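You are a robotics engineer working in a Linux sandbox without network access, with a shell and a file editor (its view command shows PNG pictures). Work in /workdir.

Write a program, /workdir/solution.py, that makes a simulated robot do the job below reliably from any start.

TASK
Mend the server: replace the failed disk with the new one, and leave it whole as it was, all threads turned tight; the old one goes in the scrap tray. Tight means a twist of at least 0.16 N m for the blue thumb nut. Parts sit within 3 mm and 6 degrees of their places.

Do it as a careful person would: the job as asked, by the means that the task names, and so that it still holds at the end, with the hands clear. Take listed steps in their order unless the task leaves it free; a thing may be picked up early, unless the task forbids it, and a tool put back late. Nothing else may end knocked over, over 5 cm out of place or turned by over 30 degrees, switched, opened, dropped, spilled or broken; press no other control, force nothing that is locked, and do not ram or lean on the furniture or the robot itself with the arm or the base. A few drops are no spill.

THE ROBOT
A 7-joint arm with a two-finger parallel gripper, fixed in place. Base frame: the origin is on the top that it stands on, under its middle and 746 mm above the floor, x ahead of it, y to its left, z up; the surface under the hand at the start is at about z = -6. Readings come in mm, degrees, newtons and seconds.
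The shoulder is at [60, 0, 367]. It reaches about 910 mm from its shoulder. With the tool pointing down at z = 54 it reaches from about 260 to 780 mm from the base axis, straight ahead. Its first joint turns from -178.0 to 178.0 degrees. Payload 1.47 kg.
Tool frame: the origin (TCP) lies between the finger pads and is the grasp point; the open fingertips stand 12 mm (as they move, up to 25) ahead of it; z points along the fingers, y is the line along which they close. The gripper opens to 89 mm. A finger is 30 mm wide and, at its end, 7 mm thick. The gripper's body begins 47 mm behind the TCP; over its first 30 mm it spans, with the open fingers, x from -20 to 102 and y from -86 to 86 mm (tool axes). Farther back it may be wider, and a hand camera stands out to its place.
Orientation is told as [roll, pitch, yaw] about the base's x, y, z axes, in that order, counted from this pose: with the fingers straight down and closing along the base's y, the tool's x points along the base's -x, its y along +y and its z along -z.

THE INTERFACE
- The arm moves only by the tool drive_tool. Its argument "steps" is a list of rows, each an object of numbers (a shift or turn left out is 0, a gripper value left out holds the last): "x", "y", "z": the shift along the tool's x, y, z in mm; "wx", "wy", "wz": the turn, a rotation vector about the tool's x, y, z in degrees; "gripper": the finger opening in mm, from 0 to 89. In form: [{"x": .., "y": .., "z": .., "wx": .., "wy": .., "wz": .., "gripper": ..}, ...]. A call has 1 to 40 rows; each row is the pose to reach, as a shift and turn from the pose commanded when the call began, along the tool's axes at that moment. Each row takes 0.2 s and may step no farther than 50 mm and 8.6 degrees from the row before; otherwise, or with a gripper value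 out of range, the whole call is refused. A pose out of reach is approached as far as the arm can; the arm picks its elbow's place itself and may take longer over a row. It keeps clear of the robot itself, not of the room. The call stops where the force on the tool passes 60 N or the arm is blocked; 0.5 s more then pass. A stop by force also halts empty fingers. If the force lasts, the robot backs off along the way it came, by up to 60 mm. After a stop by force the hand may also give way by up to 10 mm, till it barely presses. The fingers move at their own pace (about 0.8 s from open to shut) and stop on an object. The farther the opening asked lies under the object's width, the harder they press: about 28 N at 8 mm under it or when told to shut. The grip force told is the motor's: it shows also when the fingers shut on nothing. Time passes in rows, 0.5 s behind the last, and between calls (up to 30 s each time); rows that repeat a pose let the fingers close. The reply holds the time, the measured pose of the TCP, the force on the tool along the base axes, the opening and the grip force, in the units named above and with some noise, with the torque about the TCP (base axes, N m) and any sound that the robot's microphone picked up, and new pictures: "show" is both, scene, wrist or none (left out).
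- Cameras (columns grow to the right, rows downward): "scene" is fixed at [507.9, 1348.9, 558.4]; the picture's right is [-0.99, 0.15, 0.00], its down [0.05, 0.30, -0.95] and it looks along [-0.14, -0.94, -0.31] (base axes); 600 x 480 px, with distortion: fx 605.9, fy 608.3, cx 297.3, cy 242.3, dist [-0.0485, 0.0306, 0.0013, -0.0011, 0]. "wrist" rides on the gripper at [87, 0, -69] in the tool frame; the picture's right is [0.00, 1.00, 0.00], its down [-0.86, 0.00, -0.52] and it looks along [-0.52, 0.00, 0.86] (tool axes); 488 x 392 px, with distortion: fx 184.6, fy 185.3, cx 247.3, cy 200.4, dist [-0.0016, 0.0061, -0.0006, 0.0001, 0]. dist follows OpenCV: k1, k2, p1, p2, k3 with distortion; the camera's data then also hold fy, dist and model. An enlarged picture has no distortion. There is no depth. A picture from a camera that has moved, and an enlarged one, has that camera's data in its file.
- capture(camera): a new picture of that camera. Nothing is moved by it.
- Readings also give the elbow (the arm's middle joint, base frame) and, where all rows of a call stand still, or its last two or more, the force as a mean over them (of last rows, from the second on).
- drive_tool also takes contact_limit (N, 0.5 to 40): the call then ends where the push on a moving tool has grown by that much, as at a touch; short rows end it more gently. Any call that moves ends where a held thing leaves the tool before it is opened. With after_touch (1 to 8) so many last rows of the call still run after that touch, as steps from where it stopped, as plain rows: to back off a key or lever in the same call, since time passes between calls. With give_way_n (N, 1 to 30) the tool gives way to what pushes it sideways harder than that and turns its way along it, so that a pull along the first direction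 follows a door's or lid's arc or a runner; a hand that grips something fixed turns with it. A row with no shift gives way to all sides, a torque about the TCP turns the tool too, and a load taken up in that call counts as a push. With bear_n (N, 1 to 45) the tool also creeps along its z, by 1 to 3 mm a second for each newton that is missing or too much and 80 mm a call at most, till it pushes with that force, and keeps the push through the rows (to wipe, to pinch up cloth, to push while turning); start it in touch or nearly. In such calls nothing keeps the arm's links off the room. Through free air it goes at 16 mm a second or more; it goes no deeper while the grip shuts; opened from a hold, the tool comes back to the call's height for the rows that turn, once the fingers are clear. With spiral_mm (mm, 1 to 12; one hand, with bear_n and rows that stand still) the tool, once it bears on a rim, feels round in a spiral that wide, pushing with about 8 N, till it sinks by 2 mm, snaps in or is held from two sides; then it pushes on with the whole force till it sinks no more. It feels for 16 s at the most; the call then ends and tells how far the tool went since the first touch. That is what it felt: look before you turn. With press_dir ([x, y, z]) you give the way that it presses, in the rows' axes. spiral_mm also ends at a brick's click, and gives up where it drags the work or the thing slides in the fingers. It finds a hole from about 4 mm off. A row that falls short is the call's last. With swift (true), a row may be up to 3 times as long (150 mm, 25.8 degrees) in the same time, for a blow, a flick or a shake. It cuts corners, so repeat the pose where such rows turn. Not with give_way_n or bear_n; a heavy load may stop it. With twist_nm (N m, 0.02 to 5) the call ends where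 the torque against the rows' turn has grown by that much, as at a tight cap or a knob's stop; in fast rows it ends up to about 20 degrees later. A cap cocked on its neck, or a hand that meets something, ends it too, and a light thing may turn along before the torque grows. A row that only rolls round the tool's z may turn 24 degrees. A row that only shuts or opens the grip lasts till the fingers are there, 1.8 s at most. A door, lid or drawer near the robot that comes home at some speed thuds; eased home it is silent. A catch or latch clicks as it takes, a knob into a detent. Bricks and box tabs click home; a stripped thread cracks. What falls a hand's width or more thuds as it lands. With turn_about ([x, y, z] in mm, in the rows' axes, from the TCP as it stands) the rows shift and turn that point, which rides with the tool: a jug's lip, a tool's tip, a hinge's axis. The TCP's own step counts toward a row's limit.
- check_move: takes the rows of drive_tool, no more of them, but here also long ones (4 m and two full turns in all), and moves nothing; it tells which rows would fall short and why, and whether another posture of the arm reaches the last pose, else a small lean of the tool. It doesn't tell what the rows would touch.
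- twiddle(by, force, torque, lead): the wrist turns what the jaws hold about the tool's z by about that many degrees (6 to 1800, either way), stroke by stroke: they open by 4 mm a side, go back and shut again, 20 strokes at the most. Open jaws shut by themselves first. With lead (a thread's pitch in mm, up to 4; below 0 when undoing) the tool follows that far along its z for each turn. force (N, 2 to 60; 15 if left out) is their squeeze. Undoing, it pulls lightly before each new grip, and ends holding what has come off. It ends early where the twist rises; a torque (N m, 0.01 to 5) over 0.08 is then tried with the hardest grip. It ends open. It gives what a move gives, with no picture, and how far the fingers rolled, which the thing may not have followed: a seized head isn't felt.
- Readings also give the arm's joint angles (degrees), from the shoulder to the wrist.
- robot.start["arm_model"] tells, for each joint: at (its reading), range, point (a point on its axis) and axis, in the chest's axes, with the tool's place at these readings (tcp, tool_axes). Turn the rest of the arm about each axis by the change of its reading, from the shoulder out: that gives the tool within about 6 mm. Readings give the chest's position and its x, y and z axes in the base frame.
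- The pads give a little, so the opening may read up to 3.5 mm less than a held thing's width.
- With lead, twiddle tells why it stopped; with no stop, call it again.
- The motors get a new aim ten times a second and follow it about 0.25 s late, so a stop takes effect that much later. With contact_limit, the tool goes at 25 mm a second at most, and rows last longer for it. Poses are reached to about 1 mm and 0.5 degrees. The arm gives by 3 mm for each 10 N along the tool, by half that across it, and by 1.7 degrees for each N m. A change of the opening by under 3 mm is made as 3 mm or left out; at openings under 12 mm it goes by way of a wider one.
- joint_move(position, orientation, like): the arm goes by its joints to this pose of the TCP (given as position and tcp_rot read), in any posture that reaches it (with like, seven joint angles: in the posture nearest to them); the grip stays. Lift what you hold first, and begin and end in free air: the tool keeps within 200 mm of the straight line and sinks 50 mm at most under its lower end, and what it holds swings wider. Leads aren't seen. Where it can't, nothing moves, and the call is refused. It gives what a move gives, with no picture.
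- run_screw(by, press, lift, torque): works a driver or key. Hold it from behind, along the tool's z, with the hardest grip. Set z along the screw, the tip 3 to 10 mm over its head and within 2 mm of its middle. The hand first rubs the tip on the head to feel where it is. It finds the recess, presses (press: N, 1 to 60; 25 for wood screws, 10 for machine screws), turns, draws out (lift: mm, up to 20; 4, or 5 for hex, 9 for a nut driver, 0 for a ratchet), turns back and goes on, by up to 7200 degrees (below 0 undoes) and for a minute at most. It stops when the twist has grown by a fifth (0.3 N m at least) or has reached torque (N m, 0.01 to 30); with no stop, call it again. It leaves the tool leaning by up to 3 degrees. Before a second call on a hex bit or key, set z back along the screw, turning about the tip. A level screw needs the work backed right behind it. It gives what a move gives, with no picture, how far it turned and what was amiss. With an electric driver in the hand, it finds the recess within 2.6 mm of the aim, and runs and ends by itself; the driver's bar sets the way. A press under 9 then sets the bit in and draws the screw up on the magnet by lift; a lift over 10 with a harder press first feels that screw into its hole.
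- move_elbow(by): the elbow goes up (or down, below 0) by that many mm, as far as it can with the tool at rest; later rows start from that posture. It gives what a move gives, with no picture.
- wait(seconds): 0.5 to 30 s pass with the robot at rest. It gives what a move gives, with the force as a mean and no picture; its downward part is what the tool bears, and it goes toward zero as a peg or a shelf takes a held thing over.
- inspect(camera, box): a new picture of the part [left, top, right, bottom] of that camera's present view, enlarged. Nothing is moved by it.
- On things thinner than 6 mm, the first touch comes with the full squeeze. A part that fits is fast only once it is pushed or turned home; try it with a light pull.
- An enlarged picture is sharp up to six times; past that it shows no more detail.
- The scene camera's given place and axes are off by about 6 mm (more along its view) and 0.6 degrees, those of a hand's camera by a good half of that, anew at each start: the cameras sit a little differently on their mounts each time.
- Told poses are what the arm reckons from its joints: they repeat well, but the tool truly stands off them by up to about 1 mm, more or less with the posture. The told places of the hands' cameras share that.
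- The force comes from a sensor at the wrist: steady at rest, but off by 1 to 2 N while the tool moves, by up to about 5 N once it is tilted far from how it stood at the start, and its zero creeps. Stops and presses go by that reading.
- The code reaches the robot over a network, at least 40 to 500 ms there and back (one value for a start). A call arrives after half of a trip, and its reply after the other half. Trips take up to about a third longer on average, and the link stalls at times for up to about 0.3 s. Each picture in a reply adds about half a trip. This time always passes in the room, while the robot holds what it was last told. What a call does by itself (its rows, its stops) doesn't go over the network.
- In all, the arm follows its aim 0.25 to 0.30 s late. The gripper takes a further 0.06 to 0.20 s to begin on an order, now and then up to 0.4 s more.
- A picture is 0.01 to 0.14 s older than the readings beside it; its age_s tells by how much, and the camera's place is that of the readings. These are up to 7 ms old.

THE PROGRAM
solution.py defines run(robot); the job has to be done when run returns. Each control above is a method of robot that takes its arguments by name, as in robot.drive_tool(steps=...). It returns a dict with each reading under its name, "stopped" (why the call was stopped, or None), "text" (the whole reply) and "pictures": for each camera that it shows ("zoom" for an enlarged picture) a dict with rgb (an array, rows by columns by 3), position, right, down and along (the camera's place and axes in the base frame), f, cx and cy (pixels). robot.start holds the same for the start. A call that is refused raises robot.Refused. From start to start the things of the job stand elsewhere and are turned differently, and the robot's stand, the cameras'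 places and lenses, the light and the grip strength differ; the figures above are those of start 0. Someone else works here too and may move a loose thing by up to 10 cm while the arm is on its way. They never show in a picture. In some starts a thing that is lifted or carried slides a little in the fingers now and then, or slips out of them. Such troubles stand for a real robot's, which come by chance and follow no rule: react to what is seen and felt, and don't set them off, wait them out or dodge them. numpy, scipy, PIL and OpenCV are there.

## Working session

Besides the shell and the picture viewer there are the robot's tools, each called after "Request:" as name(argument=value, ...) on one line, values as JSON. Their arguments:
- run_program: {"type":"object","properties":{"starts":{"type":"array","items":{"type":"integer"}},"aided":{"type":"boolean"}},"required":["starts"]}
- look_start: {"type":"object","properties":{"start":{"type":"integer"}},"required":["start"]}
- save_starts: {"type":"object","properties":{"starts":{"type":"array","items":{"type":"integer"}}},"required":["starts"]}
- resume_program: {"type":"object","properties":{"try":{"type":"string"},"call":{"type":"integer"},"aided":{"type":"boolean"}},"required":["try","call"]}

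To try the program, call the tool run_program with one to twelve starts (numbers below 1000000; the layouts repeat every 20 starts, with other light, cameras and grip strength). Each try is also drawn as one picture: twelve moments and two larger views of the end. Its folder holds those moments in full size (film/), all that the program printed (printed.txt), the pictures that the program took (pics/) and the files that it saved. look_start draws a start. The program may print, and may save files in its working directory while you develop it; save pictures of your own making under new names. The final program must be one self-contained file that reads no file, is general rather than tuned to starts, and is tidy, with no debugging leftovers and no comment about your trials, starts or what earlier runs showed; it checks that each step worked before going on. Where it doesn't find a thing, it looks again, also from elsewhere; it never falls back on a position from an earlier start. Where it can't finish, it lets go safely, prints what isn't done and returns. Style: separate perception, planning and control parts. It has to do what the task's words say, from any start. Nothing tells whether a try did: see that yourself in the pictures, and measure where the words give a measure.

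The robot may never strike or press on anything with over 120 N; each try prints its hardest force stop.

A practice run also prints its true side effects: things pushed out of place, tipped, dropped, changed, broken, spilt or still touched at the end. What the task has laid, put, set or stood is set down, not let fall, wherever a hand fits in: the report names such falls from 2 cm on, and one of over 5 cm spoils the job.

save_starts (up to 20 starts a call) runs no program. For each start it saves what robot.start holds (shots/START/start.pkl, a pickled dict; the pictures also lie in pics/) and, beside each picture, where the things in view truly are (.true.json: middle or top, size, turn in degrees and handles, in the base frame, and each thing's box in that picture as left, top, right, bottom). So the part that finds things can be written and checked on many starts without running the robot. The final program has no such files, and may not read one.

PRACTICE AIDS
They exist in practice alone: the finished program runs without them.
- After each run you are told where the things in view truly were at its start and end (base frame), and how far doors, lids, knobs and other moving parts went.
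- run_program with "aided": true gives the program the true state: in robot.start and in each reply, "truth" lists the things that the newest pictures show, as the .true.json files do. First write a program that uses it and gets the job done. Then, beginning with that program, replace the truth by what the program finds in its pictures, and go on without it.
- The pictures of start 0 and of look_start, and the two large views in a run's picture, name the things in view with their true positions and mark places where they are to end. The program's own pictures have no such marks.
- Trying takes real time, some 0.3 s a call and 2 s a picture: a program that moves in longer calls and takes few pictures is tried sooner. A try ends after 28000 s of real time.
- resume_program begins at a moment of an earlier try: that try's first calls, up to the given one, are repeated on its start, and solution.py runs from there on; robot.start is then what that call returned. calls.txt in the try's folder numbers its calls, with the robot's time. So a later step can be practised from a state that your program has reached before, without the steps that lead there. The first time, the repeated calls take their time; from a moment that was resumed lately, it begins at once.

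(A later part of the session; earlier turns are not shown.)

```bash
cd /workdir; sed -n 1,420p src/50_job.py
```

```text
PITCH, THREAD_TURNS = 1.0, 6.0
TIGHT, SNUG, AMPLE = 0.16, 0.18, 0.26        # N m: what a nut needs, what ends a fast stroke, and what is aimed at
SERVER_HEIGHT, HEADROOM = 165.0, 23.0


class Job:
    """The steps of the repair.  Each looks before it acts and checks what it did."""

    def __init__(self, robot):
        self.robot = robot
        self.arm = Arm(robot)
        self.cameras = Cameras(robot, self.arm)
        self.server = Thing('server', case_shape())
        self.mat = Thing('mat', mat_shape())
        self.tray = Thing('scrap tray', tray_shape())
        self.stand = Thing('stand of the new disk', stand_shape())
        self.nuts = [Thing(f'{which} thumb nut', nut_shape(), nut_grips(), pose(x, 0, NUT_SEAT), entry=12, pull=6)
                     for which, x in zip(('first', 'second'), STUDS)]
        self.hood = Thing('hood', hood_shape(), hood_grips(), pose(z=HOOD_SEAT), entry=14)
        self.fan = Thing('fan deck', fan_shape(), fan_grips(), pose(z=FAN_SEAT), entry=28)
        self.bar = Thing('clamp bar', bar_shape(), bar_grips(), pose(z=BAR_SEAT), entry=38)
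        self.old = Thing('failed disk', failed_disk_shape(), disk_grips(), entry=70, pull=40)
        self.new = Thing('new disk', disk_shape('deep green', (0, 1, 0)), disk_grips(), entry=70, pull=40)
        self.good = [Thing('good disk', disk_shape('grey'), seat=pose(x, 0, DISK_SEAT)) for x in SLOTS]
        self.covers, self.disks = [self.hood, self.fan, self.bar], [self.old, self.new]
        self.fixtures = []                   # (shape, pose) of whatever else stands on the bench
        self.no_parking = []                 # (shape, pose) of spaces to set nothing down in
        self.held, self.hold = None, None    # the part in the hand, and its pose in the tool's frame
        self.in_work = self.grip = self.origin = None        # the part last taken, how, and where from

    # ---- What is where ----

    def parts(self):
        return self.covers + self.disks + self.nuts + self.good

    def things(self):
        """All things whose place is known."""
        everything = [self.server, self.tray, self.stand] + self.parts()
        return [thing for thing in everything if thing.place is not None and not thing.lost]

    def level(self):
        """The height of the mat's top."""
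        known = [thing.place[2, 3] for thing in (self.mat, self.server) if thing.place is not None]
        return known[0] if known else 0.0

    def ground(self, point):
        """The height of the mat, or of the bench beside it, under a point."""
        beside = abs(carry(inverse(self.mat.place), point)) > self.mat.shape.bounds()[1]
        return self.level() - MAT_HEIGHT * beside[:2].any()

    def seat_of(self, part):
        return self.server.place @ part.seat

    def is_over(self, part, thing, margin=7):
        """Whether a part's middle is within a thing's outline, grown by a margin."""
        return (abs(carry(inverse(thing.place), part.middle())) < thing.shape.bounds()[1] + margin)[:2].all()

    def in_tray(self, part):
        return self.is_over(part, self.tray, -15) and undersides([(part.shape, part.place)])[0] < self.level() + 10

    def is_seated(self, part):
        """Whether a part is in its seat, or a nut on its thread."""
        if part.seat is None:
            return False
        miss = inverse(self.seat_of(part)) @ part.place
        rise, turn = (PITCH * THREAD_TURNS, 0) if part in self.nuts else (0, wrap(heading(miss), 180))
        return np.hypot(*miss[:2, 3]) < 2.5 and -2.5 < miss[2, 3] < rise + 2.5 and max(lean(miss), abs(turn)) < 4

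    def note(self, thing, place):
        """A thing is here; the server's mounted parts have gone along with it."""
        if not thing.shape.period and abs(lean(place) - 90) < 80:      # of a round thing, keep y level
            place = place @ pose(rz=bearing(place[2]))
        thing.place, thing.lost = place, False
        for part in self.parts() if thing is self.server else ():
            if part.mounted:
                part.place = place @ part.seat

    def looks_of(self, thing):
        """The shape that a thing is known by, and where on it that sits: the closed server by its hood."""
        closed = thing is self.server and self.hood.mounted
        return (self.hood.shape, self.hood.seat) if closed else (thing.shape, np.eye(4))

    def view_of(self, shape, places, margin):
        """A picture of the space around a shape's edges, at these places."""
        if self.held:
            self.held.place = self.arm.tool @ self.hold
        points = np.vstack([carry(place, shape.edges[:, :3]) + (x, y, 0)
                            for place, x, y in product(places, (-margin, margin), (-margin, margin))])
        screens = [(thing.shape, thing.place) for thing in self.things()]
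        if not shape.period:                 # keep a nut from being taken for its twin
            screens += [(nut.shape, nut.place @ np.diag([1.7, 1.7, 1.7, 1])) for nut in self.nuts if not nut.lost]
        return self.cameras.wrist(points, screens)

    def sight(self, thing, guesses=None, slack=None, radius=8, turn=6):
        """Look for a thing near its place or near guesses, from where the hand is.  True if found."""
        shape, shift = self.looks_of(thing)
        guesses = [guess @ shift for guess in guesses or [thing.place]]
        slack = slack or (RESTING if lean(guesses[0]) < 1 else TUMBLED)
        fit = locate_among(self.view_of(shape, guesses, max(radius, 8)), shape, guesses, slack, radius, turn)
        if fit.support >= FOUND:
            self.note(thing, fit.pose @ inverse(shift))
        return fit.support >= FOUND

    def sight_mounted(self, part):
        """Look for a part in its seat, or for a nut along its stud."""
        seat = self.seat_of(part)
        if part in self.nuts:
            return self.sight(part, [seat @ pose(z=rise) for rise in (0, 2, 4, 6)], ON_STUD, radius=0)
        return self.sight(part, [seat])

    def look_down_on(self, thing):
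        """Bring the hand over a thing."""
        self.goes_well(self.straighten)
        top = extent(*thing.shape.bounds(), thing.place)[1][2]
        point = within_reach(thing.middle(), self.mat.place, 285, 670)
        camera = outward(thing.place) if thing in self.disks else heading(self.server.place)
        tool = tool_over(pose(*point[:2]), top + 85, camera)
        self.travel(self.overhead(tool), thing.grips[0].opening if thing.grips and not self.held else None)

    def find(self, thing):
        """Go over a thing and measure its place; look further if it has been moved."""
        if thing.mounted:
            self.find(self.server)
            if thing is self.hood or self.sight_mounted(thing):
                return
        for _ in range(3):
            if not thing.lost:
                self.look_down_on(thing)
                if self.sight(thing):
                    return
            self.hunt(thing)
            if lean(thing.place) > 1:
                return
        raise Trouble(f'the {thing.name} cannot be made out')

    def haunts(self, thing):
        """Where a lost thing may be, likeliest first: points, and how far around them."""
        shape, shift = self.looks_of(thing)
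        last, top = carry(thing.place @ shift, shape.middle()), carry(self.server.place, (0, 0, NUT_SEAT))
        if thing in self.parts() and np.hypot(*(last - top)[:2]) < 130 and last[2] > top[2] - 100:
            yield top, 60
        below = np.r_[last[:2], self.level() + shift[2, 3] + 20]
        yield below, 220
        for turn in range(0, 360, 90):
            yield below + carry(pose(rz=heading(self.server.place) + turn), (300, 0, 0)), 220

    def look_round(self, thing, point, radius, last):
        """The best fit of a thing near a point, to pictures from three sides."""
        shape, shift = self.looks_of(thing)
        middle, views = shape.middle(), []
        for tool in stations(point, self.ceiling(DOWNWARD) + 10, self.mat.place):
            self.goes_well(self.travel, tool, None if self.held else 89)
            views.append(self.view_of(shape, [pose(*point, rz=turn) @ pose(*-middle) for turn in (0, 90)], radius + 20))
        places = scatter(shape, last, point, radius, self.level() + shift[2, 3], tumbles=thing in self.parts())
        return locate_anywhere(views, shape, last, places)

    def hunt(self, thing):
        """Search for a thing that is not where it was: in its seat, near by, and then all round."""
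        shape, shift = self.looks_of(thing)
        thing.lost, thing.mounted = True, False
        if thing.seat is not None and self.is_over(thing, self.server):
            self.look_down_on(self.server)
            if self.sight_mounted(thing) and self.is_seated(thing):
                thing.mounted = True
                return
            thing.lost = True
        best = Fit(thing.place @ shift, 0.0)
        for point, radius in self.haunts(thing):
            fit = self.look_round(thing, point, radius, thing.place @ shift)
            if fit.support >= LIKELY:
                best = best_of([best, self.look_round(thing, carry(fit.pose, shape.middle()), 20, fit.pose)])
            if best.support >= CONFIRMED:
                break
        if best.support < FAINT:
            raise Trouble(f'the {thing.name} is not to be seen')
        self.note(thing, (upright(best.pose) if lean(best.pose) < 2 else best.pose) @ inverse(shift))
        thing.mounted = self.is_seated(thing)
        self.straighten()

    # ---- Getting to know the bench ----

    def vantage_points(self):
        """Where to look for the server: where the scene camera suggests, then all round."""
        for guess in spot_server(self.cameras.scene())[:2]:
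            yield guess[:3, 3]
        for turn in (0, 25, -25):
            yield from_polar(400, polar(self.robot.start['position'])[1] + turn, 0)

    def find_server(self):
        """Find the closed server, and learn from its hood how the hand camera sits."""
        for point in self.vantage_points():
            self.travel(lookout(point, 340, polar(point)[1]), opening=89)
            for guess in spot_server(self.cameras.wrist())[:2]:
                fit = locate_hood(self.view_of(self.hood.shape, [guess @ self.hood.seat], 25), guess)
                if fit.support >= FOUND:
                    return self.calibrate_on(fit.pose)
        raise Trouble('the server is not to be seen')

    def calibrate_on(self, hood):
        views, places = [], []
        away = azimuth(hood)
        for camera, tilt, height in ((away - 95, 20, 185), (away - 5, 0, 160), (away + 85, 0, 160),
                                     (outward(hood), 30, 230)):
            self.travel(tool_over(upright(hood), height, camera) @ pose(ry=tilt))
            views.append(self.view_of(self.hood.shape, [hood], 18))
            fit = locate_hood(views[-1], upright(hood) @ inverse(self.hood.seat))
            if fit.support < FOUND:
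                raise Trouble('the hood was lost from sight')
            places.append(fit.pose)
        mount, hood, left = calibrate(views, self.hood.shape, places)
        if left > 0.6:
            raise Trouble('the views of the hood disagree')
        self.cameras.mount = mount
        top = carry(hood, (0, 0, NUT_SEAT - HOOD_SEAT))
        self.note(self.server, pose(*top, rz=outward(hood)) @ pose(z=-NUT_SEAT))

    def survey(self):
        """Find the mat, the scrap tray and the new disk."""
        server = self.server.place
        for turn in (0, 60, -60):
            self.travel(lookout(carry(server, (-70, 0, 0)), 314, heading(server) + turn), opening=89)
            view = self.view_of(self.mat.shape, [server], 120)
            for thing, radius, turning in ((self.mat, 120, 6), (self.tray, 360, 40), (self.new, 300, 6)):
                if thing.place is None:
                    fit = locate(view, thing.shape, server, RESTING, radius, turning)
                    if fit.support >= 0.5:
                        thing.place = pose(*fit.pose[:2, 3], server[2, 3], rz=heading(fit.pose))
            if all(thing.place is not None for thing in (self.mat, self.tray, self.new)):
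                mat = self.mat.place = self.mat.place @ pose(rz=180 * (inverse(self.mat.place)[1, 3] > 0))
                litter = [(x, y, 10, 10, 0, 100) for x, y, _ in APRON[clutter(view, carry(mat, APRON))]]
                self.fixtures = [backdrop(mat), (block_shape(*litter), mat)]
                self.stand.place = self.new.place
                return
        raise Trouble('the mat, the scrap tray or the new disk is not to be seen')

    # ---- Handling ----

    def ceiling(self, tool):
        """The TCP's height at which the hand, turned like this, and its load pass over everything."""
        bodies = [(hand_shape(36), tool)] + ([(self.held.shape, tool @ self.hold)] if self.held else [])
        tops = [extent(*thing.shape.bounds(), thing.place)[1][2] for thing in self.things() if thing is not self.held]
        unseen = self.level() + SERVER_HEIGHT + DISK_HEIGHT * any(part.lost for part in self.parts())
        return max(tops + [unseen]) + HEADROOM + tool[2, 3] - undersides(bodies).min()

    def overhead(self, tool):
        """A tool pose, raised into free air."""
        return raised(tool, max(self.ceiling(tool) - tool[2, 3], 0))

    def travel(self, target, opening=None):
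        """Go to a pose by way of free air, and feel the way down to it."""
        arm, here = self.arm, self.arm.aim
        height = max(map(self.ceiling, [here] + arm.route([target], 100)))
        if np.hypot(*(target - here)[:2, 3]) < 10 and np.linalg.norm(offset(here, target)[3:]) < 10:
            height = min(height, here[2, 3])
        elif here[2, 3] < height - 3:
            arm.move(drawn_in(raised(here, height - here[2, 3])), step=30)
        descent = height - target[2, 3] if height > target[2, 3] + 3 else 0
        above = drawn_in(raised(target, descent))
        if abs(offset(arm.aim, above)).max() > 1 or abs((opening or arm.opening) - arm.opening) > 3:
            arm.move(above, step=30 if self.held else 45, opening=opening)
        if descent and arm.twisted(by=90):
            arm.move(drawn_in(raised(above, 70)))
            self.goes_well(arm.untwist, arm.aim)
            arm.move(above)
        if descent and arm.feel(target, 8):
            raise Trouble('something is in the way of the hand')

    def straighten(self):
        """Give the arm its natural posture again, in free air and with an empty hand."""
        arm = self.arm
        if arm.twisted(by=30) and not self.held:
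            place = arm.aim if self.server.place is None else self.server.place
            height = max(self.ceiling(DOWNWARD) + 70, arm.aim[2, 3])
            tool = drawn_in(tool_over(pose(*place[:2, 3]), height, azimuth(place)))
            self.goes_well(arm.move, drawn_in(raised(arm.aim, height - arm.aim[2, 3])), tool)
            if arm.tool[2, 3] > height - 80:
                arm.untwist(tool)

    def obstacles(self, *without):
        return [(thing.shape, thing.place) for thing in self.things() if thing not in without] + self.fixtures

    def gets_to(self, *tools):
        """Whether the arm can come down to some tool poses, and rise from them with a load."""
        near = tools[0] @ pose(z=-STAND_OFF)
        high = drawn_in(raised(self.overhead(tools[-1]), 70))
        return self.arm.reaches(drawn_in(self.overhead(near)), near, *tools, high)

    def drawbacks(self, part, grip):
        """How much speaks against a grip: failures, a strained arm, the mat's rim between the fingers."""
        tool = part.place @ grip.tool
        tips = carry(tool, [(0, side * (grip.opening / 2 + 3), fingertip(grip.width)) for side in (-1, 1)])
        astride = self.ground(tips[0]) != self.ground(tips[1]) and tips[:, 2].min() < self.level() + 3
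        return part.failures(grip) + int(leeway(tool)[0] < 0) + int(astride)

    def choose_grip(self, part, without=()):
        """The best grip that there is room for on a part, or would be without some others."""
        middle, obstacles = part.middle(), [] if part.mounted else self.obstacles(part, *without)
        grips = grip_choices(part, part.place, self.ground(middle), polar(middle)[1], obstacles)
        for grip in sorted(grips, key=lambda grip: self.drawbacks(part, grip)):
            if (grip.plain or not part.mounted) and self.gets_to(part.place @ grip.tool):
                return grip
        return None

    def choose_push(self, part, without=()):
        """The same for a way to push a part that lies on the bench."""
        ways = pushes(part, self.ground(part.middle()), self.mat.place, self.obstacles(part, *without))
        for tool, shift in () if self.is_over(part, self.server, -4) else ways:
            if self.gets_to(tool, pose(*shift) @ tool):
                return tool, shift
        return None

    def make_room(self, part):
        """Move aside the fewest loose parts that keep the hand from a part, or else push it clear."""
        loose = [other for other in self.nuts + self.covers if other is not part and not other.mounted]
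        for other in loose:                  # what the part lies against may have been shifted by it
            if clearance([(part.shape, part.place)], [(other.shape, other.place)])[0] < 5:
                self.goes_well(self.find, other)
        loose = [other for other in loose if not other.lost and self.choose_grip(other)]
        around = block_shape((0, 0, 380, 260, 0, 200)), pose(*part.middle()[:2], rz=heading(self.mat.place))
        choose = next((choose for choose in (self.choose_grip, self.choose_push) if choose(part, loose)), None)
        if not choose:
            raise Trouble(f'there is no way to grip the {part.name}')
        for others in (others for count in range(len(loose) + 1) for others in combinations(loose, count)):
            way = choose(part, others)
            if way:
                for other in others:
                    self.pick_up(other)
                    self.park(around)
                return None if others else self.push_along(part, *way)

    def push_along(self, part, tool, shift):
        """Push a part over the bench with the shut fingers."""
        arm = self.arm
        part.pushed_toward.append(round(bearing(shift)))
        self.travel(tool @ pose(z=-STAND_OFF), opening=1)
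        if arm.feel(tool, 4, step=3):
            raise Trouble(f'the fingers met something beside the {part.name}')
        arm.feel(pose(*shift) @ tool, 7)
        part.place = pose(*(arm.tool - tool)[:2, 3] - 10 * unit(shift)[:2]) @ part.place
        arm.move(pose(*-4 * unit(shift)) @ arm.aim)
        arm.feel(arm.aim @ pose(z=-STAND_OFF), 10)

    def sees_edge_on(self):
        """Whether the grip is on a slab's faces: the hand camera then sees too little of it to measure."""
        return self.grip.width < 8

    def stays(self, part, within):
        """Look again whether a part is still where it was just seen, and keep the grip aimed at it."""
        middle, tool = part.middle(), part.place @ self.grip.tool
        if self.sees_edge_on():
            return True
        if not self.sight(part):
            return False
        self.grip = min(part.grips, key=lambda grip: abs(offset(tool, part.place @ grip.tool)).sum())
        return np.linalg.norm(part.middle() - middle) < within

    def reach_for(self, part, camera=None):
        """Put the open fingers round a part, after a last look from close by.  A nut can be
        gripped with the camera toward a given heading."""
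        arm = self.arm
        for _ in range(6):
            self.find(part)
            if camera is None:
                grip = self.choose_grip(part)
            elif not self.is_seated(part):
                raise Trouble(f'the {part.name} is not on its stud')
            else:
                part.place = part.place @ pose(rz=camera - heading(part.place))
                grip = part.plain_grip()
            if not grip:
                self.make_room(part)
                continue
            self.grip = grip
            self.travel(part.place @ self.grip.tool @ pose(z=-STAND_OFF), self.grip.opening)
            if not self.stays(part, 6):
                continue
            if not arm.feel(part.place @ self.grip.tool @ pose(z=-STAND_OFF / 2), 6):
                arm.trim()
                if not self.stays(part, 2):
                    continue
                tool = part.place @ self.grip.tool
                if not arm.feel(tool, 5, step=3) or offset(arm.tool, tool)[2] < (2 if part.mounted else 5):
                    return
            part.failed_grips.append(self.grip)
            raise Trouble(f'the fingers met something on their way to the {part.name}')
        raise Trouble(f'the {part.name} does not stay in its place')

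    def grasp(self, part):
        """Shut the fingers on a part and lift it."""
        self.arm.shut(self.grip.width)
        self.held, self.hold = part, inverse(self.arm.tool) @ part.place
        self.in_work, self.origin = part, part.place
        self.lift()
        part.failed_grips, part.pushed_toward = [], []

    def lift(self):
        """Draw the held part straight up, out of whatever guides it."""
        part, arm = self.held, self.arm
        part.place = arm.tool @ self.hold
        clear = self.level() + (STUD_TOP + 12 if self.is_over(part, self.server) else 40)
        rise = max(clear - undersides([(part.shape, part.place)]).min(), 20)
        start, mounted, part.mounted = arm.aim, part.mounted, False
        if arm.feel(raised(start, 10), part.pull, step=2.5) or arm.feel(raised(start, rise), 10):
            arm.move(start, step=5)
            self.let_go()
            part.mounted = mounted
            part.failed_grips.append(self.grip)
            raise Trouble(f'the {part.name} is stuck')
        self.check_hold()

    def check_hold(self):
        """See that the part is still in the hand, and how it sits there now."""
        part = self.held
        self.arm.check_width(self.grip.width)
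        if self.sees_edge_on():
            return
        view = self.view_of(part.shape, [self.arm.tool @ self.hold], 9)
        tool = self.cameras.tool_of(view)
        fit = locate_held(view, part.shape, tool @ self.hold, tool)
        if fit.support < FAINT:
```

```bash
cd /workdir; sed -n 420,801p src/50_job.py
```

```text
        if fit.support < FAINT:
            raise Trouble(f'the {part.name} cannot be made out in the hand')
        part.place, self.hold = fit.pose, inverse(tool) @ fit.pose

    def pick_up(self, part):
        """Take a part in a plain grip.  One that allows none is first set down in a better way."""
        for _ in range(5):
            if self.held is not part:
                self.reach_for(part)
                self.grasp(part)
            if self.grip.plain:
                return
            self.park()
        raise Trouble(f'the {part.name} cannot be turned upright')

    def tool_for(self, place):
        """The tool's pose that brings the held part to a place."""
        return place @ inverse(self.hold)

    def height_over(self, place):
        """How far the held part is over a place."""
        return (self.arm.tool @ self.hold - place)[2, 3]

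    def let_go(self):
        """Open the fingers and draw them back, clear of the part."""
        arm, part, self.held = self.arm, self.held, None
        part.place = arm.tool @ self.hold
        arm.open(self.grip.opening)
        arm.feel(arm.aim @ pose(z=-STAND_OFF / 2), 8)
        arm.move(raised(arm.aim @ pose(z=-STAND_OFF / 2), 10))

    def free_spot(self, *spared):
        """Where to set the held part down.  The bulky hood has the first choice."""
        hood, away, mat = self.hood, heading(self.server.place), self.mat.place
        others = [(thing.shape.hull(), thing.place) for thing in self.things() if thing is not self.held]
        obstacles = [*others, *self.fixtures, *self.no_parking, *spared]
        if hood.mounted:
            kept = parking_place(hood, hood.plain_grip(), away, mat, obstacles)
            obstacles.append((hood.shape.hull(), kept @ np.diag([1, 1, 0.1, 1])))
        return parking_place(self.held, self.grip, away, mat, obstacles)

    def park(self, *spared):
        """Set the held part down on a free spot, as nearly upright as its grip allows."""
        arm, part, spot = self.arm, self.held, self.free_spot(*spared)
        self.travel(self.overhead(self.tool_for(spot)))
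        blocked = arm.feel(self.tool_for(raised(spot, 45)), 8)
        if not blocked:
            self.check_hold()
        if blocked or arm.feel(self.tool_for(raised(spot, 5)), 5):
            self.no_parking.append((part.shape.hull(), spot))
            raise Trouble(f'something is in the way of the {part.name}')
        if not arm.feel(self.tool_for(raised(spot, -10)), 4, step=1.5):
            raise Trouble(f'the {part.name} did not meet the mat')
        self.let_go()
        part.place = settled(part.shape, spot, self.ground(spot[:3, 3]))
        if not self.sight(part):
            self.find(part)

    def put_away(self):
        """Set the held part down by touch alone: a disk where it came from, else on a free spot."""
        tool = self.tool_for(self.origin if self.held in self.disks else self.free_spot())
        self.travel(self.overhead(tool))
        self.arm.feel(raised(tool, -10), 4, step=3)
        self.let_go()

    def lower_into(self, seat, rest=0.0):
        """Lower the held part onto its studs or into its slot, till it rests this far over its seat."""
        part, arm = self.held, self.arm
        seat = seat @ pose(rz=-heading(self.grip.tool))
        clear = self.level() + STUD_TOP + 15 - seat[2, 3]
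        self.travel(self.tool_for(seat @ pose(z=clear)))
        self.check_hold()
        arm.move(self.tool_for(seat @ pose(z=clear - 8)))
        for x, y in [(0, 0)] * 3 + [(1.3, 0), (-1.3, 0), (0, 1.3), (0, -1.3)]:
            if arm.feel(self.tool_for(seat @ pose(x, y, part.entry + 4)), 6):
                raise Trouble(f'the {part.name} met something over its seat')
            arm.trim()
            if self.sink(seat @ pose(x, y), max(part.entry - 5, rest + 2), step=1.2) \
                    and self.sink(seat, rest + 6, step=3) and self.sink(seat, rest + 2.5, step=1.5, beyond=8):
                if self.height_over(seat) < rest - 4:
                    raise Trouble(f'the {part.name} did not meet its seat')
                return
            arm.feel(arm.aim @ pose(z=self.height_over(seat) - part.entry - 8), 8)
            self.check_hold()
        raise Trouble(f'the {part.name} does not go down to its seat')

    def sink(self, seat, height, step, beyond=0.0):
        """Lower the held part to a height over a seat, and wiggle it past what catches it.  True
        if it got there.  It may go on beyond that height until it touches."""
        for _ in range(3):
            target = self.tool_for(seat @ pose(z=height - beyond))
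            if self.height_over(seat) < height or not self.arm.feel(target, 5, step):
                return True
            caught = self.height_over(seat)
            if caught >= height:
                self.arm.wiggle(1.5, 4)
            if self.height_over(seat) > caught - 1.5:
                break
        return self.height_over(seat) < height

    def check_seated(self, part):
        """See that a part sits in its place."""
        if part is not self.hood:
            self.find(self.server)
        part.mounted = self.sight_mounted(part) and self.is_seated(part)
        if not part.mounted:
            raise Trouble(f'the {part.name} does not sit in its place')

    def take_off(self, part):
        if self.held or part.lost or self.is_over(part, self.server):
            self.pick_up(part)
            self.park()

    def put_back(self, part):
        if not part.mounted:
            self.find(self.server)
            self.pick_up(part)
            self.lower_into(self.seat_of(part))
            self.let_go()
        self.check_seated(part)

    # ---- The thumb nuts ----

    def roll_back(self, nut, grip, angle):
        """Let go of a nut, roll back above the hood's handle, and come down to a new grip."""
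        arm = self.arm
        rise = max(0.0, 38 - offset(self.seat_of(nut), arm.aim)[2])
        rows = [{'gripper': self.grip.opening}, {'z': -rise}] + arm.roll_rows(angle, 24, depth=-rise)
        x, y, z = offset(arm.aim, grip)[:3].tolist()
        arm.send(rows + [{'x': x, 'y': y, 'z': -rise, 'wz': angle}, {'x': x, 'y': y, 'z': z, 'wz': angle}])
        arm.aim = grip
        arm.trim(0.7)

    def turns_undone(self, nut):
        return offset(self.seat_of(nut), nut.place)[2] / PITCH

    def undo(self, nut):
        """Take a nut off its stud and set it aside."""
        if nut.mounted:
            self.run_up(nut)
            self.grasp(nut)
        self.take_off(nut)

    def run_up(self, nut):
        """Turn a nut, stroke by stroke, until it follows a light pull."""
        arm = self.arm
        first, last = stroke_ends(self.seat_of(nut), self.server.place)
        stroke = (last - first) / 360
        self.reach_for(nut, first)
        turns = self.turns_undone(nut)
        seat = nut.place @ pose(z=-PITCH * turns)
        while turns < 2 * THREAD_TURNS:
            arm.send([{'gripper': self.grip.width - 12}] + arm.roll_rows(first - last, 24, -PITCH * stroke))
            arm.check_width(self.grip.width)
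            turns += stroke
            nut.place = seat @ pose(z=PITCH * min(turns, THREAD_TURNS), rz=last - first)
            if turns > THREAD_TURNS + 0.2 and not arm.feel(arm.aim @ pose(z=-4), 3.5, step=0.5):
                nut.place = nut.place @ pose(z=4)
                return
            self.roll_back(nut, tool_over(nut.place, self.grip.tool[2, 3], first), last - first)
        raise Trouble(f'the {nut.name} does not come off')

    def find_stud(self, nut):
        """The nut's seat, measured on its stud."""
        self.find(self.server)
        shape, seat = stud_shape(), self.seat_of(nut)
        foot = seat @ pose(z=-NUT_SEAT)
        self.travel(tool_over(seat, 70, outward(seat)) @ pose(-25))
        view = self.view_of(shape, [foot], 12)
        view.screens = []
        fit = locate(view, shape, foot, (2, 2, 0.05, 0.01, 0.01, 0.01), 3)
        if fit.support < FAINT:
            raise Trouble(f'the stud of the {nut.name} cannot be made out')
        return fit.pose @ pose(z=NUT_SEAT, rz=outward(seat) - heading(fit.pose))

    def screw_on(self, nut):
        if not nut.mounted:
            seat = self.find_stud(nut)
            self.pick_up(nut)
            self.lower_into(seat, rest=4.5)
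            self.let_go()
            self.check_seated(nut)
        tight = self.run_down(nut)
        self.arm.open(self.grip.opening)
        self.check_seated(nut)
        if self.turns_undone(nut) > 2:
            self.undo(nut)
            raise Trouble(f'the {nut.name} did not go down its thread')
        if not tight:
            raise Trouble(f'the {nut.name} does not get tight')

    def run_down(self, nut):
        """Turn a nut down, stroke by stroke.  True once it is tight."""
        arm = self.arm
        first, last = stroke_ends(self.seat_of(nut), self.server.place)
        self.reach_for(nut, last)
        turns = self.turns_undone(nut)
        seat = nut.place @ pose(z=-PITCH * turns)
        snug = turns < 1
        while turns > -THREAD_TURNS / 2:
            if not snug:
                arm.shut(self.grip.width)
                snug = arm.send(arm.roll_rows(last - first, 12, PITCH * (last - first) / 360), twist_nm=SNUG)
            elif self.tighten():
                return True
            else:
                snug = False
            turned = wrap(last - heading(arm.aim) - 120) + 120
            turns -= turned / 360
            self.roll_back(nut, tool_over(seat, self.grip.tool[2, 3] + PITCH * max(turns, 0), last), -turned)
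        return False

    def tighten(self):
        """Turn a snug nut on in small steps.  True once it has taken ample twist three times, or
        steadily more than is needed while the pads slip on it."""
        arm, idle, twists = self.arm, [], []
        for _ in range(3):
            arm.rest(0.5)
            idle.append(arm.twist())
        arm.shut(self.grip.width)
        for _ in range(14):
            arm.send([{'wz': 6}])
            twists.append(arm.twist() - np.mean(idle))
            if sum(twist >= AMPLE for twist in twists) == 3:
                return True
        return np.median(twists[-7:]) >= 1.3 * TIGHT

    # ---- The disks ----

    def find_failed_disk(self):
        """Tell the failed disk by its cap, from one side after another."""
        self.find(self.server)
        server = self.server.place
        for turn in (0, 60, -60):
            self.travel(self.overhead(tool_over(server, STUD_TOP + 84, heading(server) + turn)))
            slots = failed_slots(self.view_of(self.server.shape, [server], 5), server)
            if len(slots) == 1:
                self.old.seat = self.new.seat = self.good.pop(SLOTS.index(slots[0])).seat
                self.old.mounted = True
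                return self.note(self.server, server)
        raise Trouble('no single disk is marked as failed')

    def is_scrapped(self):
        """Look whether the failed disk lies in the tray."""
        self.find(self.tray)
        if self.held or self.old.mounted:
            return False
        seen = self.sight(self.old, lying_disk(self.tray.place), LOOSE, 20, 20) or self.sight(self.old)
        return seen and self.in_tray(self.old)

    def scrap(self):
        """Pull the failed disk and lay it flat in the tray."""
        arm = self.arm
        if self.is_scrapped():
            return
        if self.old.mounted:                 # the new disk will have to face the same way
            self.reach_for(self.old)
            self.new.grips = disk_grips(plain=[round(heading(self.grip.tool)) % 360])
            self.grasp(self.old)
        self.pick_up(self.old)
        for last_tilt, side in product((8, 20, 30), (-1, 1) if np.hypot(*self.tray.place[:2, 3]) > 500 else (1, -1)):
            path = tipping_path(self.tray.place, self.hold, side, last_tilt)
            if arm.reaches(raised(path[0], 190), path[0], path[len(path) // 2], path[-1]):
                break
        else:
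            raise Trouble('the scrap tray is out of reach')
        self.travel(raised(path[0], 120))
        self.check_hold()
        if not self.sight(self.tray):
            raise Trouble('the scrap tray has been moved')
        path = tipping_path(self.tray.place, self.hold, side, last_tilt)
        arm.move(raised(path[0], 60), step=20)
        if arm.feel(raised(path[0], 6), 5) or not arm.feel(raised(path[0], -10), 2.5, step=1.5):
            raise Trouble("the failed disk did not meet the tray's floor")
        if arm.follow(path[3:], contact_limit=18):
            raise Trouble('the failed disk does not lie back')
        self.held = self.in_work = None
        arm.open(76)
        arm.feel(raised(arm.aim, 40), 6)
        self.old.place = lying_disk(self.tray.place)[0]
        if not self.is_scrapped():
            print('The failed disk was laid in the tray, but cannot be made out there.')

    def fit_new_disk(self):
        self.find(self.server)
        self.pick_up(self.new)
        self.arm.sound = ''
        self.lower_into(self.seat_of(self.new), rest=1)
        self.let_go()
        self.check_seated(self.new)
        if 'snap' not in self.arm.sound:
            self.press_home(self.new)
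        if 'snap' not in self.arm.sound:
            self.new.mounted = False
            raise Trouble('the new disk does not snap home')

    def press_home(self, disk):
        """Press on a disk's cap with the shut fingers."""
        arm, tool = self.arm, tool_over(upright(disk.place), DISK_HEIGHT + fingertip(0), outward(disk.place))
        self.travel(raised(tool, STAND_OFF + 10), opening=1)
        arm.trim()
        if arm.feel(raised(tool, 5), 5) or not arm.feel(raised(tool, -8), 4, step=1.5):
            raise Trouble(f'the fingers did not meet the cap of the {disk.name}')
        arm.press(46)
        arm.feel(raised(tool, STAND_OFF), 10)

    # ---- The whole job ----

    def notice_loss(self):
        """A part that has left the fingers is lost, unless it fell back to where it lay."""
        part = self.held
        if part and not self.arm.holds(self.grip.width):
            self.held, place = None, self.arm.tool @ self.hold
            part.place, part.lost = self.origin, False
            if self.is_over(part, self.server) or np.hypot(*(place - self.origin)[:2, 3]) > 10:
                part.place, part.lost = place, True

    def recover(self):
        """After a trouble, get the hand into free air and the part in work to where it is safe."""
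        arm, part = self.arm, self.in_work
        arm.rest(1)
        self.notice_loss()
        if not self.held:
            arm.open(min(arm.opening + 8, 89))
            self.goes_well(arm.feel, arm.aim @ pose(z=-30), 10)
        elif not self.goes_well(self.lift) and self.held:
            self.put_away()
        if part and not part.mounted:
            self.retrieve(part)

    def retrieve(self, part):
        """Take up a part that has got away, and set it down upright; a disk stays in the hand."""
        if not self.held:
            self.find(part)
            part.mounted = self.is_seated(part)
        if self.held or not (part.mounted if part in self.nuts else part is self.old and self.in_tray(part)):
            self.pick_up(part)
            if part not in self.disks:
                self.park()

    def attempt(self, step, *arguments):
        """Do a step, and try again after a trouble.  True once it is done."""
        self.in_work = None
        for _ in range(5):
            self.goes_well(self.straighten)
            if self.goes_well(step, *arguments):
                return True
            if not any(self.goes_well(self.recover) for _ in range(2)):
                self.notice_loss()
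        return False

    def goes_well(self, step, *arguments):
        try:
            step(*arguments)
        except (Trouble, self.robot.Refused) as trouble:
            print(f'Trouble: {trouble}.')
            return False
        return True

    def withdraw(self):
        """Set down what is still in the hand, and lift the hand clear."""
        if self.held:
            self.put_away()
        self.arm.move(drawn_in(raised(self.overhead(self.arm.aim), 50)))

    def steps(self):
        return ([('find the server', self.find_server), ('look over the bench', self.survey)]
                + [(f'undo the {nut.name}', self.undo, nut) for nut in self.nuts]
                + [(f'take off the {part.name}', self.take_off, part) for part in self.covers]
                + [('find the failed disk', self.find_failed_disk), ('scrap the failed disk', self.scrap),
                   ('fit the new disk', self.fit_new_disk)]
                + [(f'put back the {part.name}', self.put_back, part) for part in self.covers[::-1]]
                + [(f'tighten the {nut.name}', self.screw_on, nut) for nut in self.nuts[::-1]])


def run(robot):
    job = Job(robot)
    steps = job.steps()
    while steps and job.attempt(*steps[0][1:]):
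        steps.pop(0)
    job.goes_well(job.withdraw)
    print('Not done: ' + '; '.join(step[0] for step in steps) + '.' if steps else 'The server is mended.')
```

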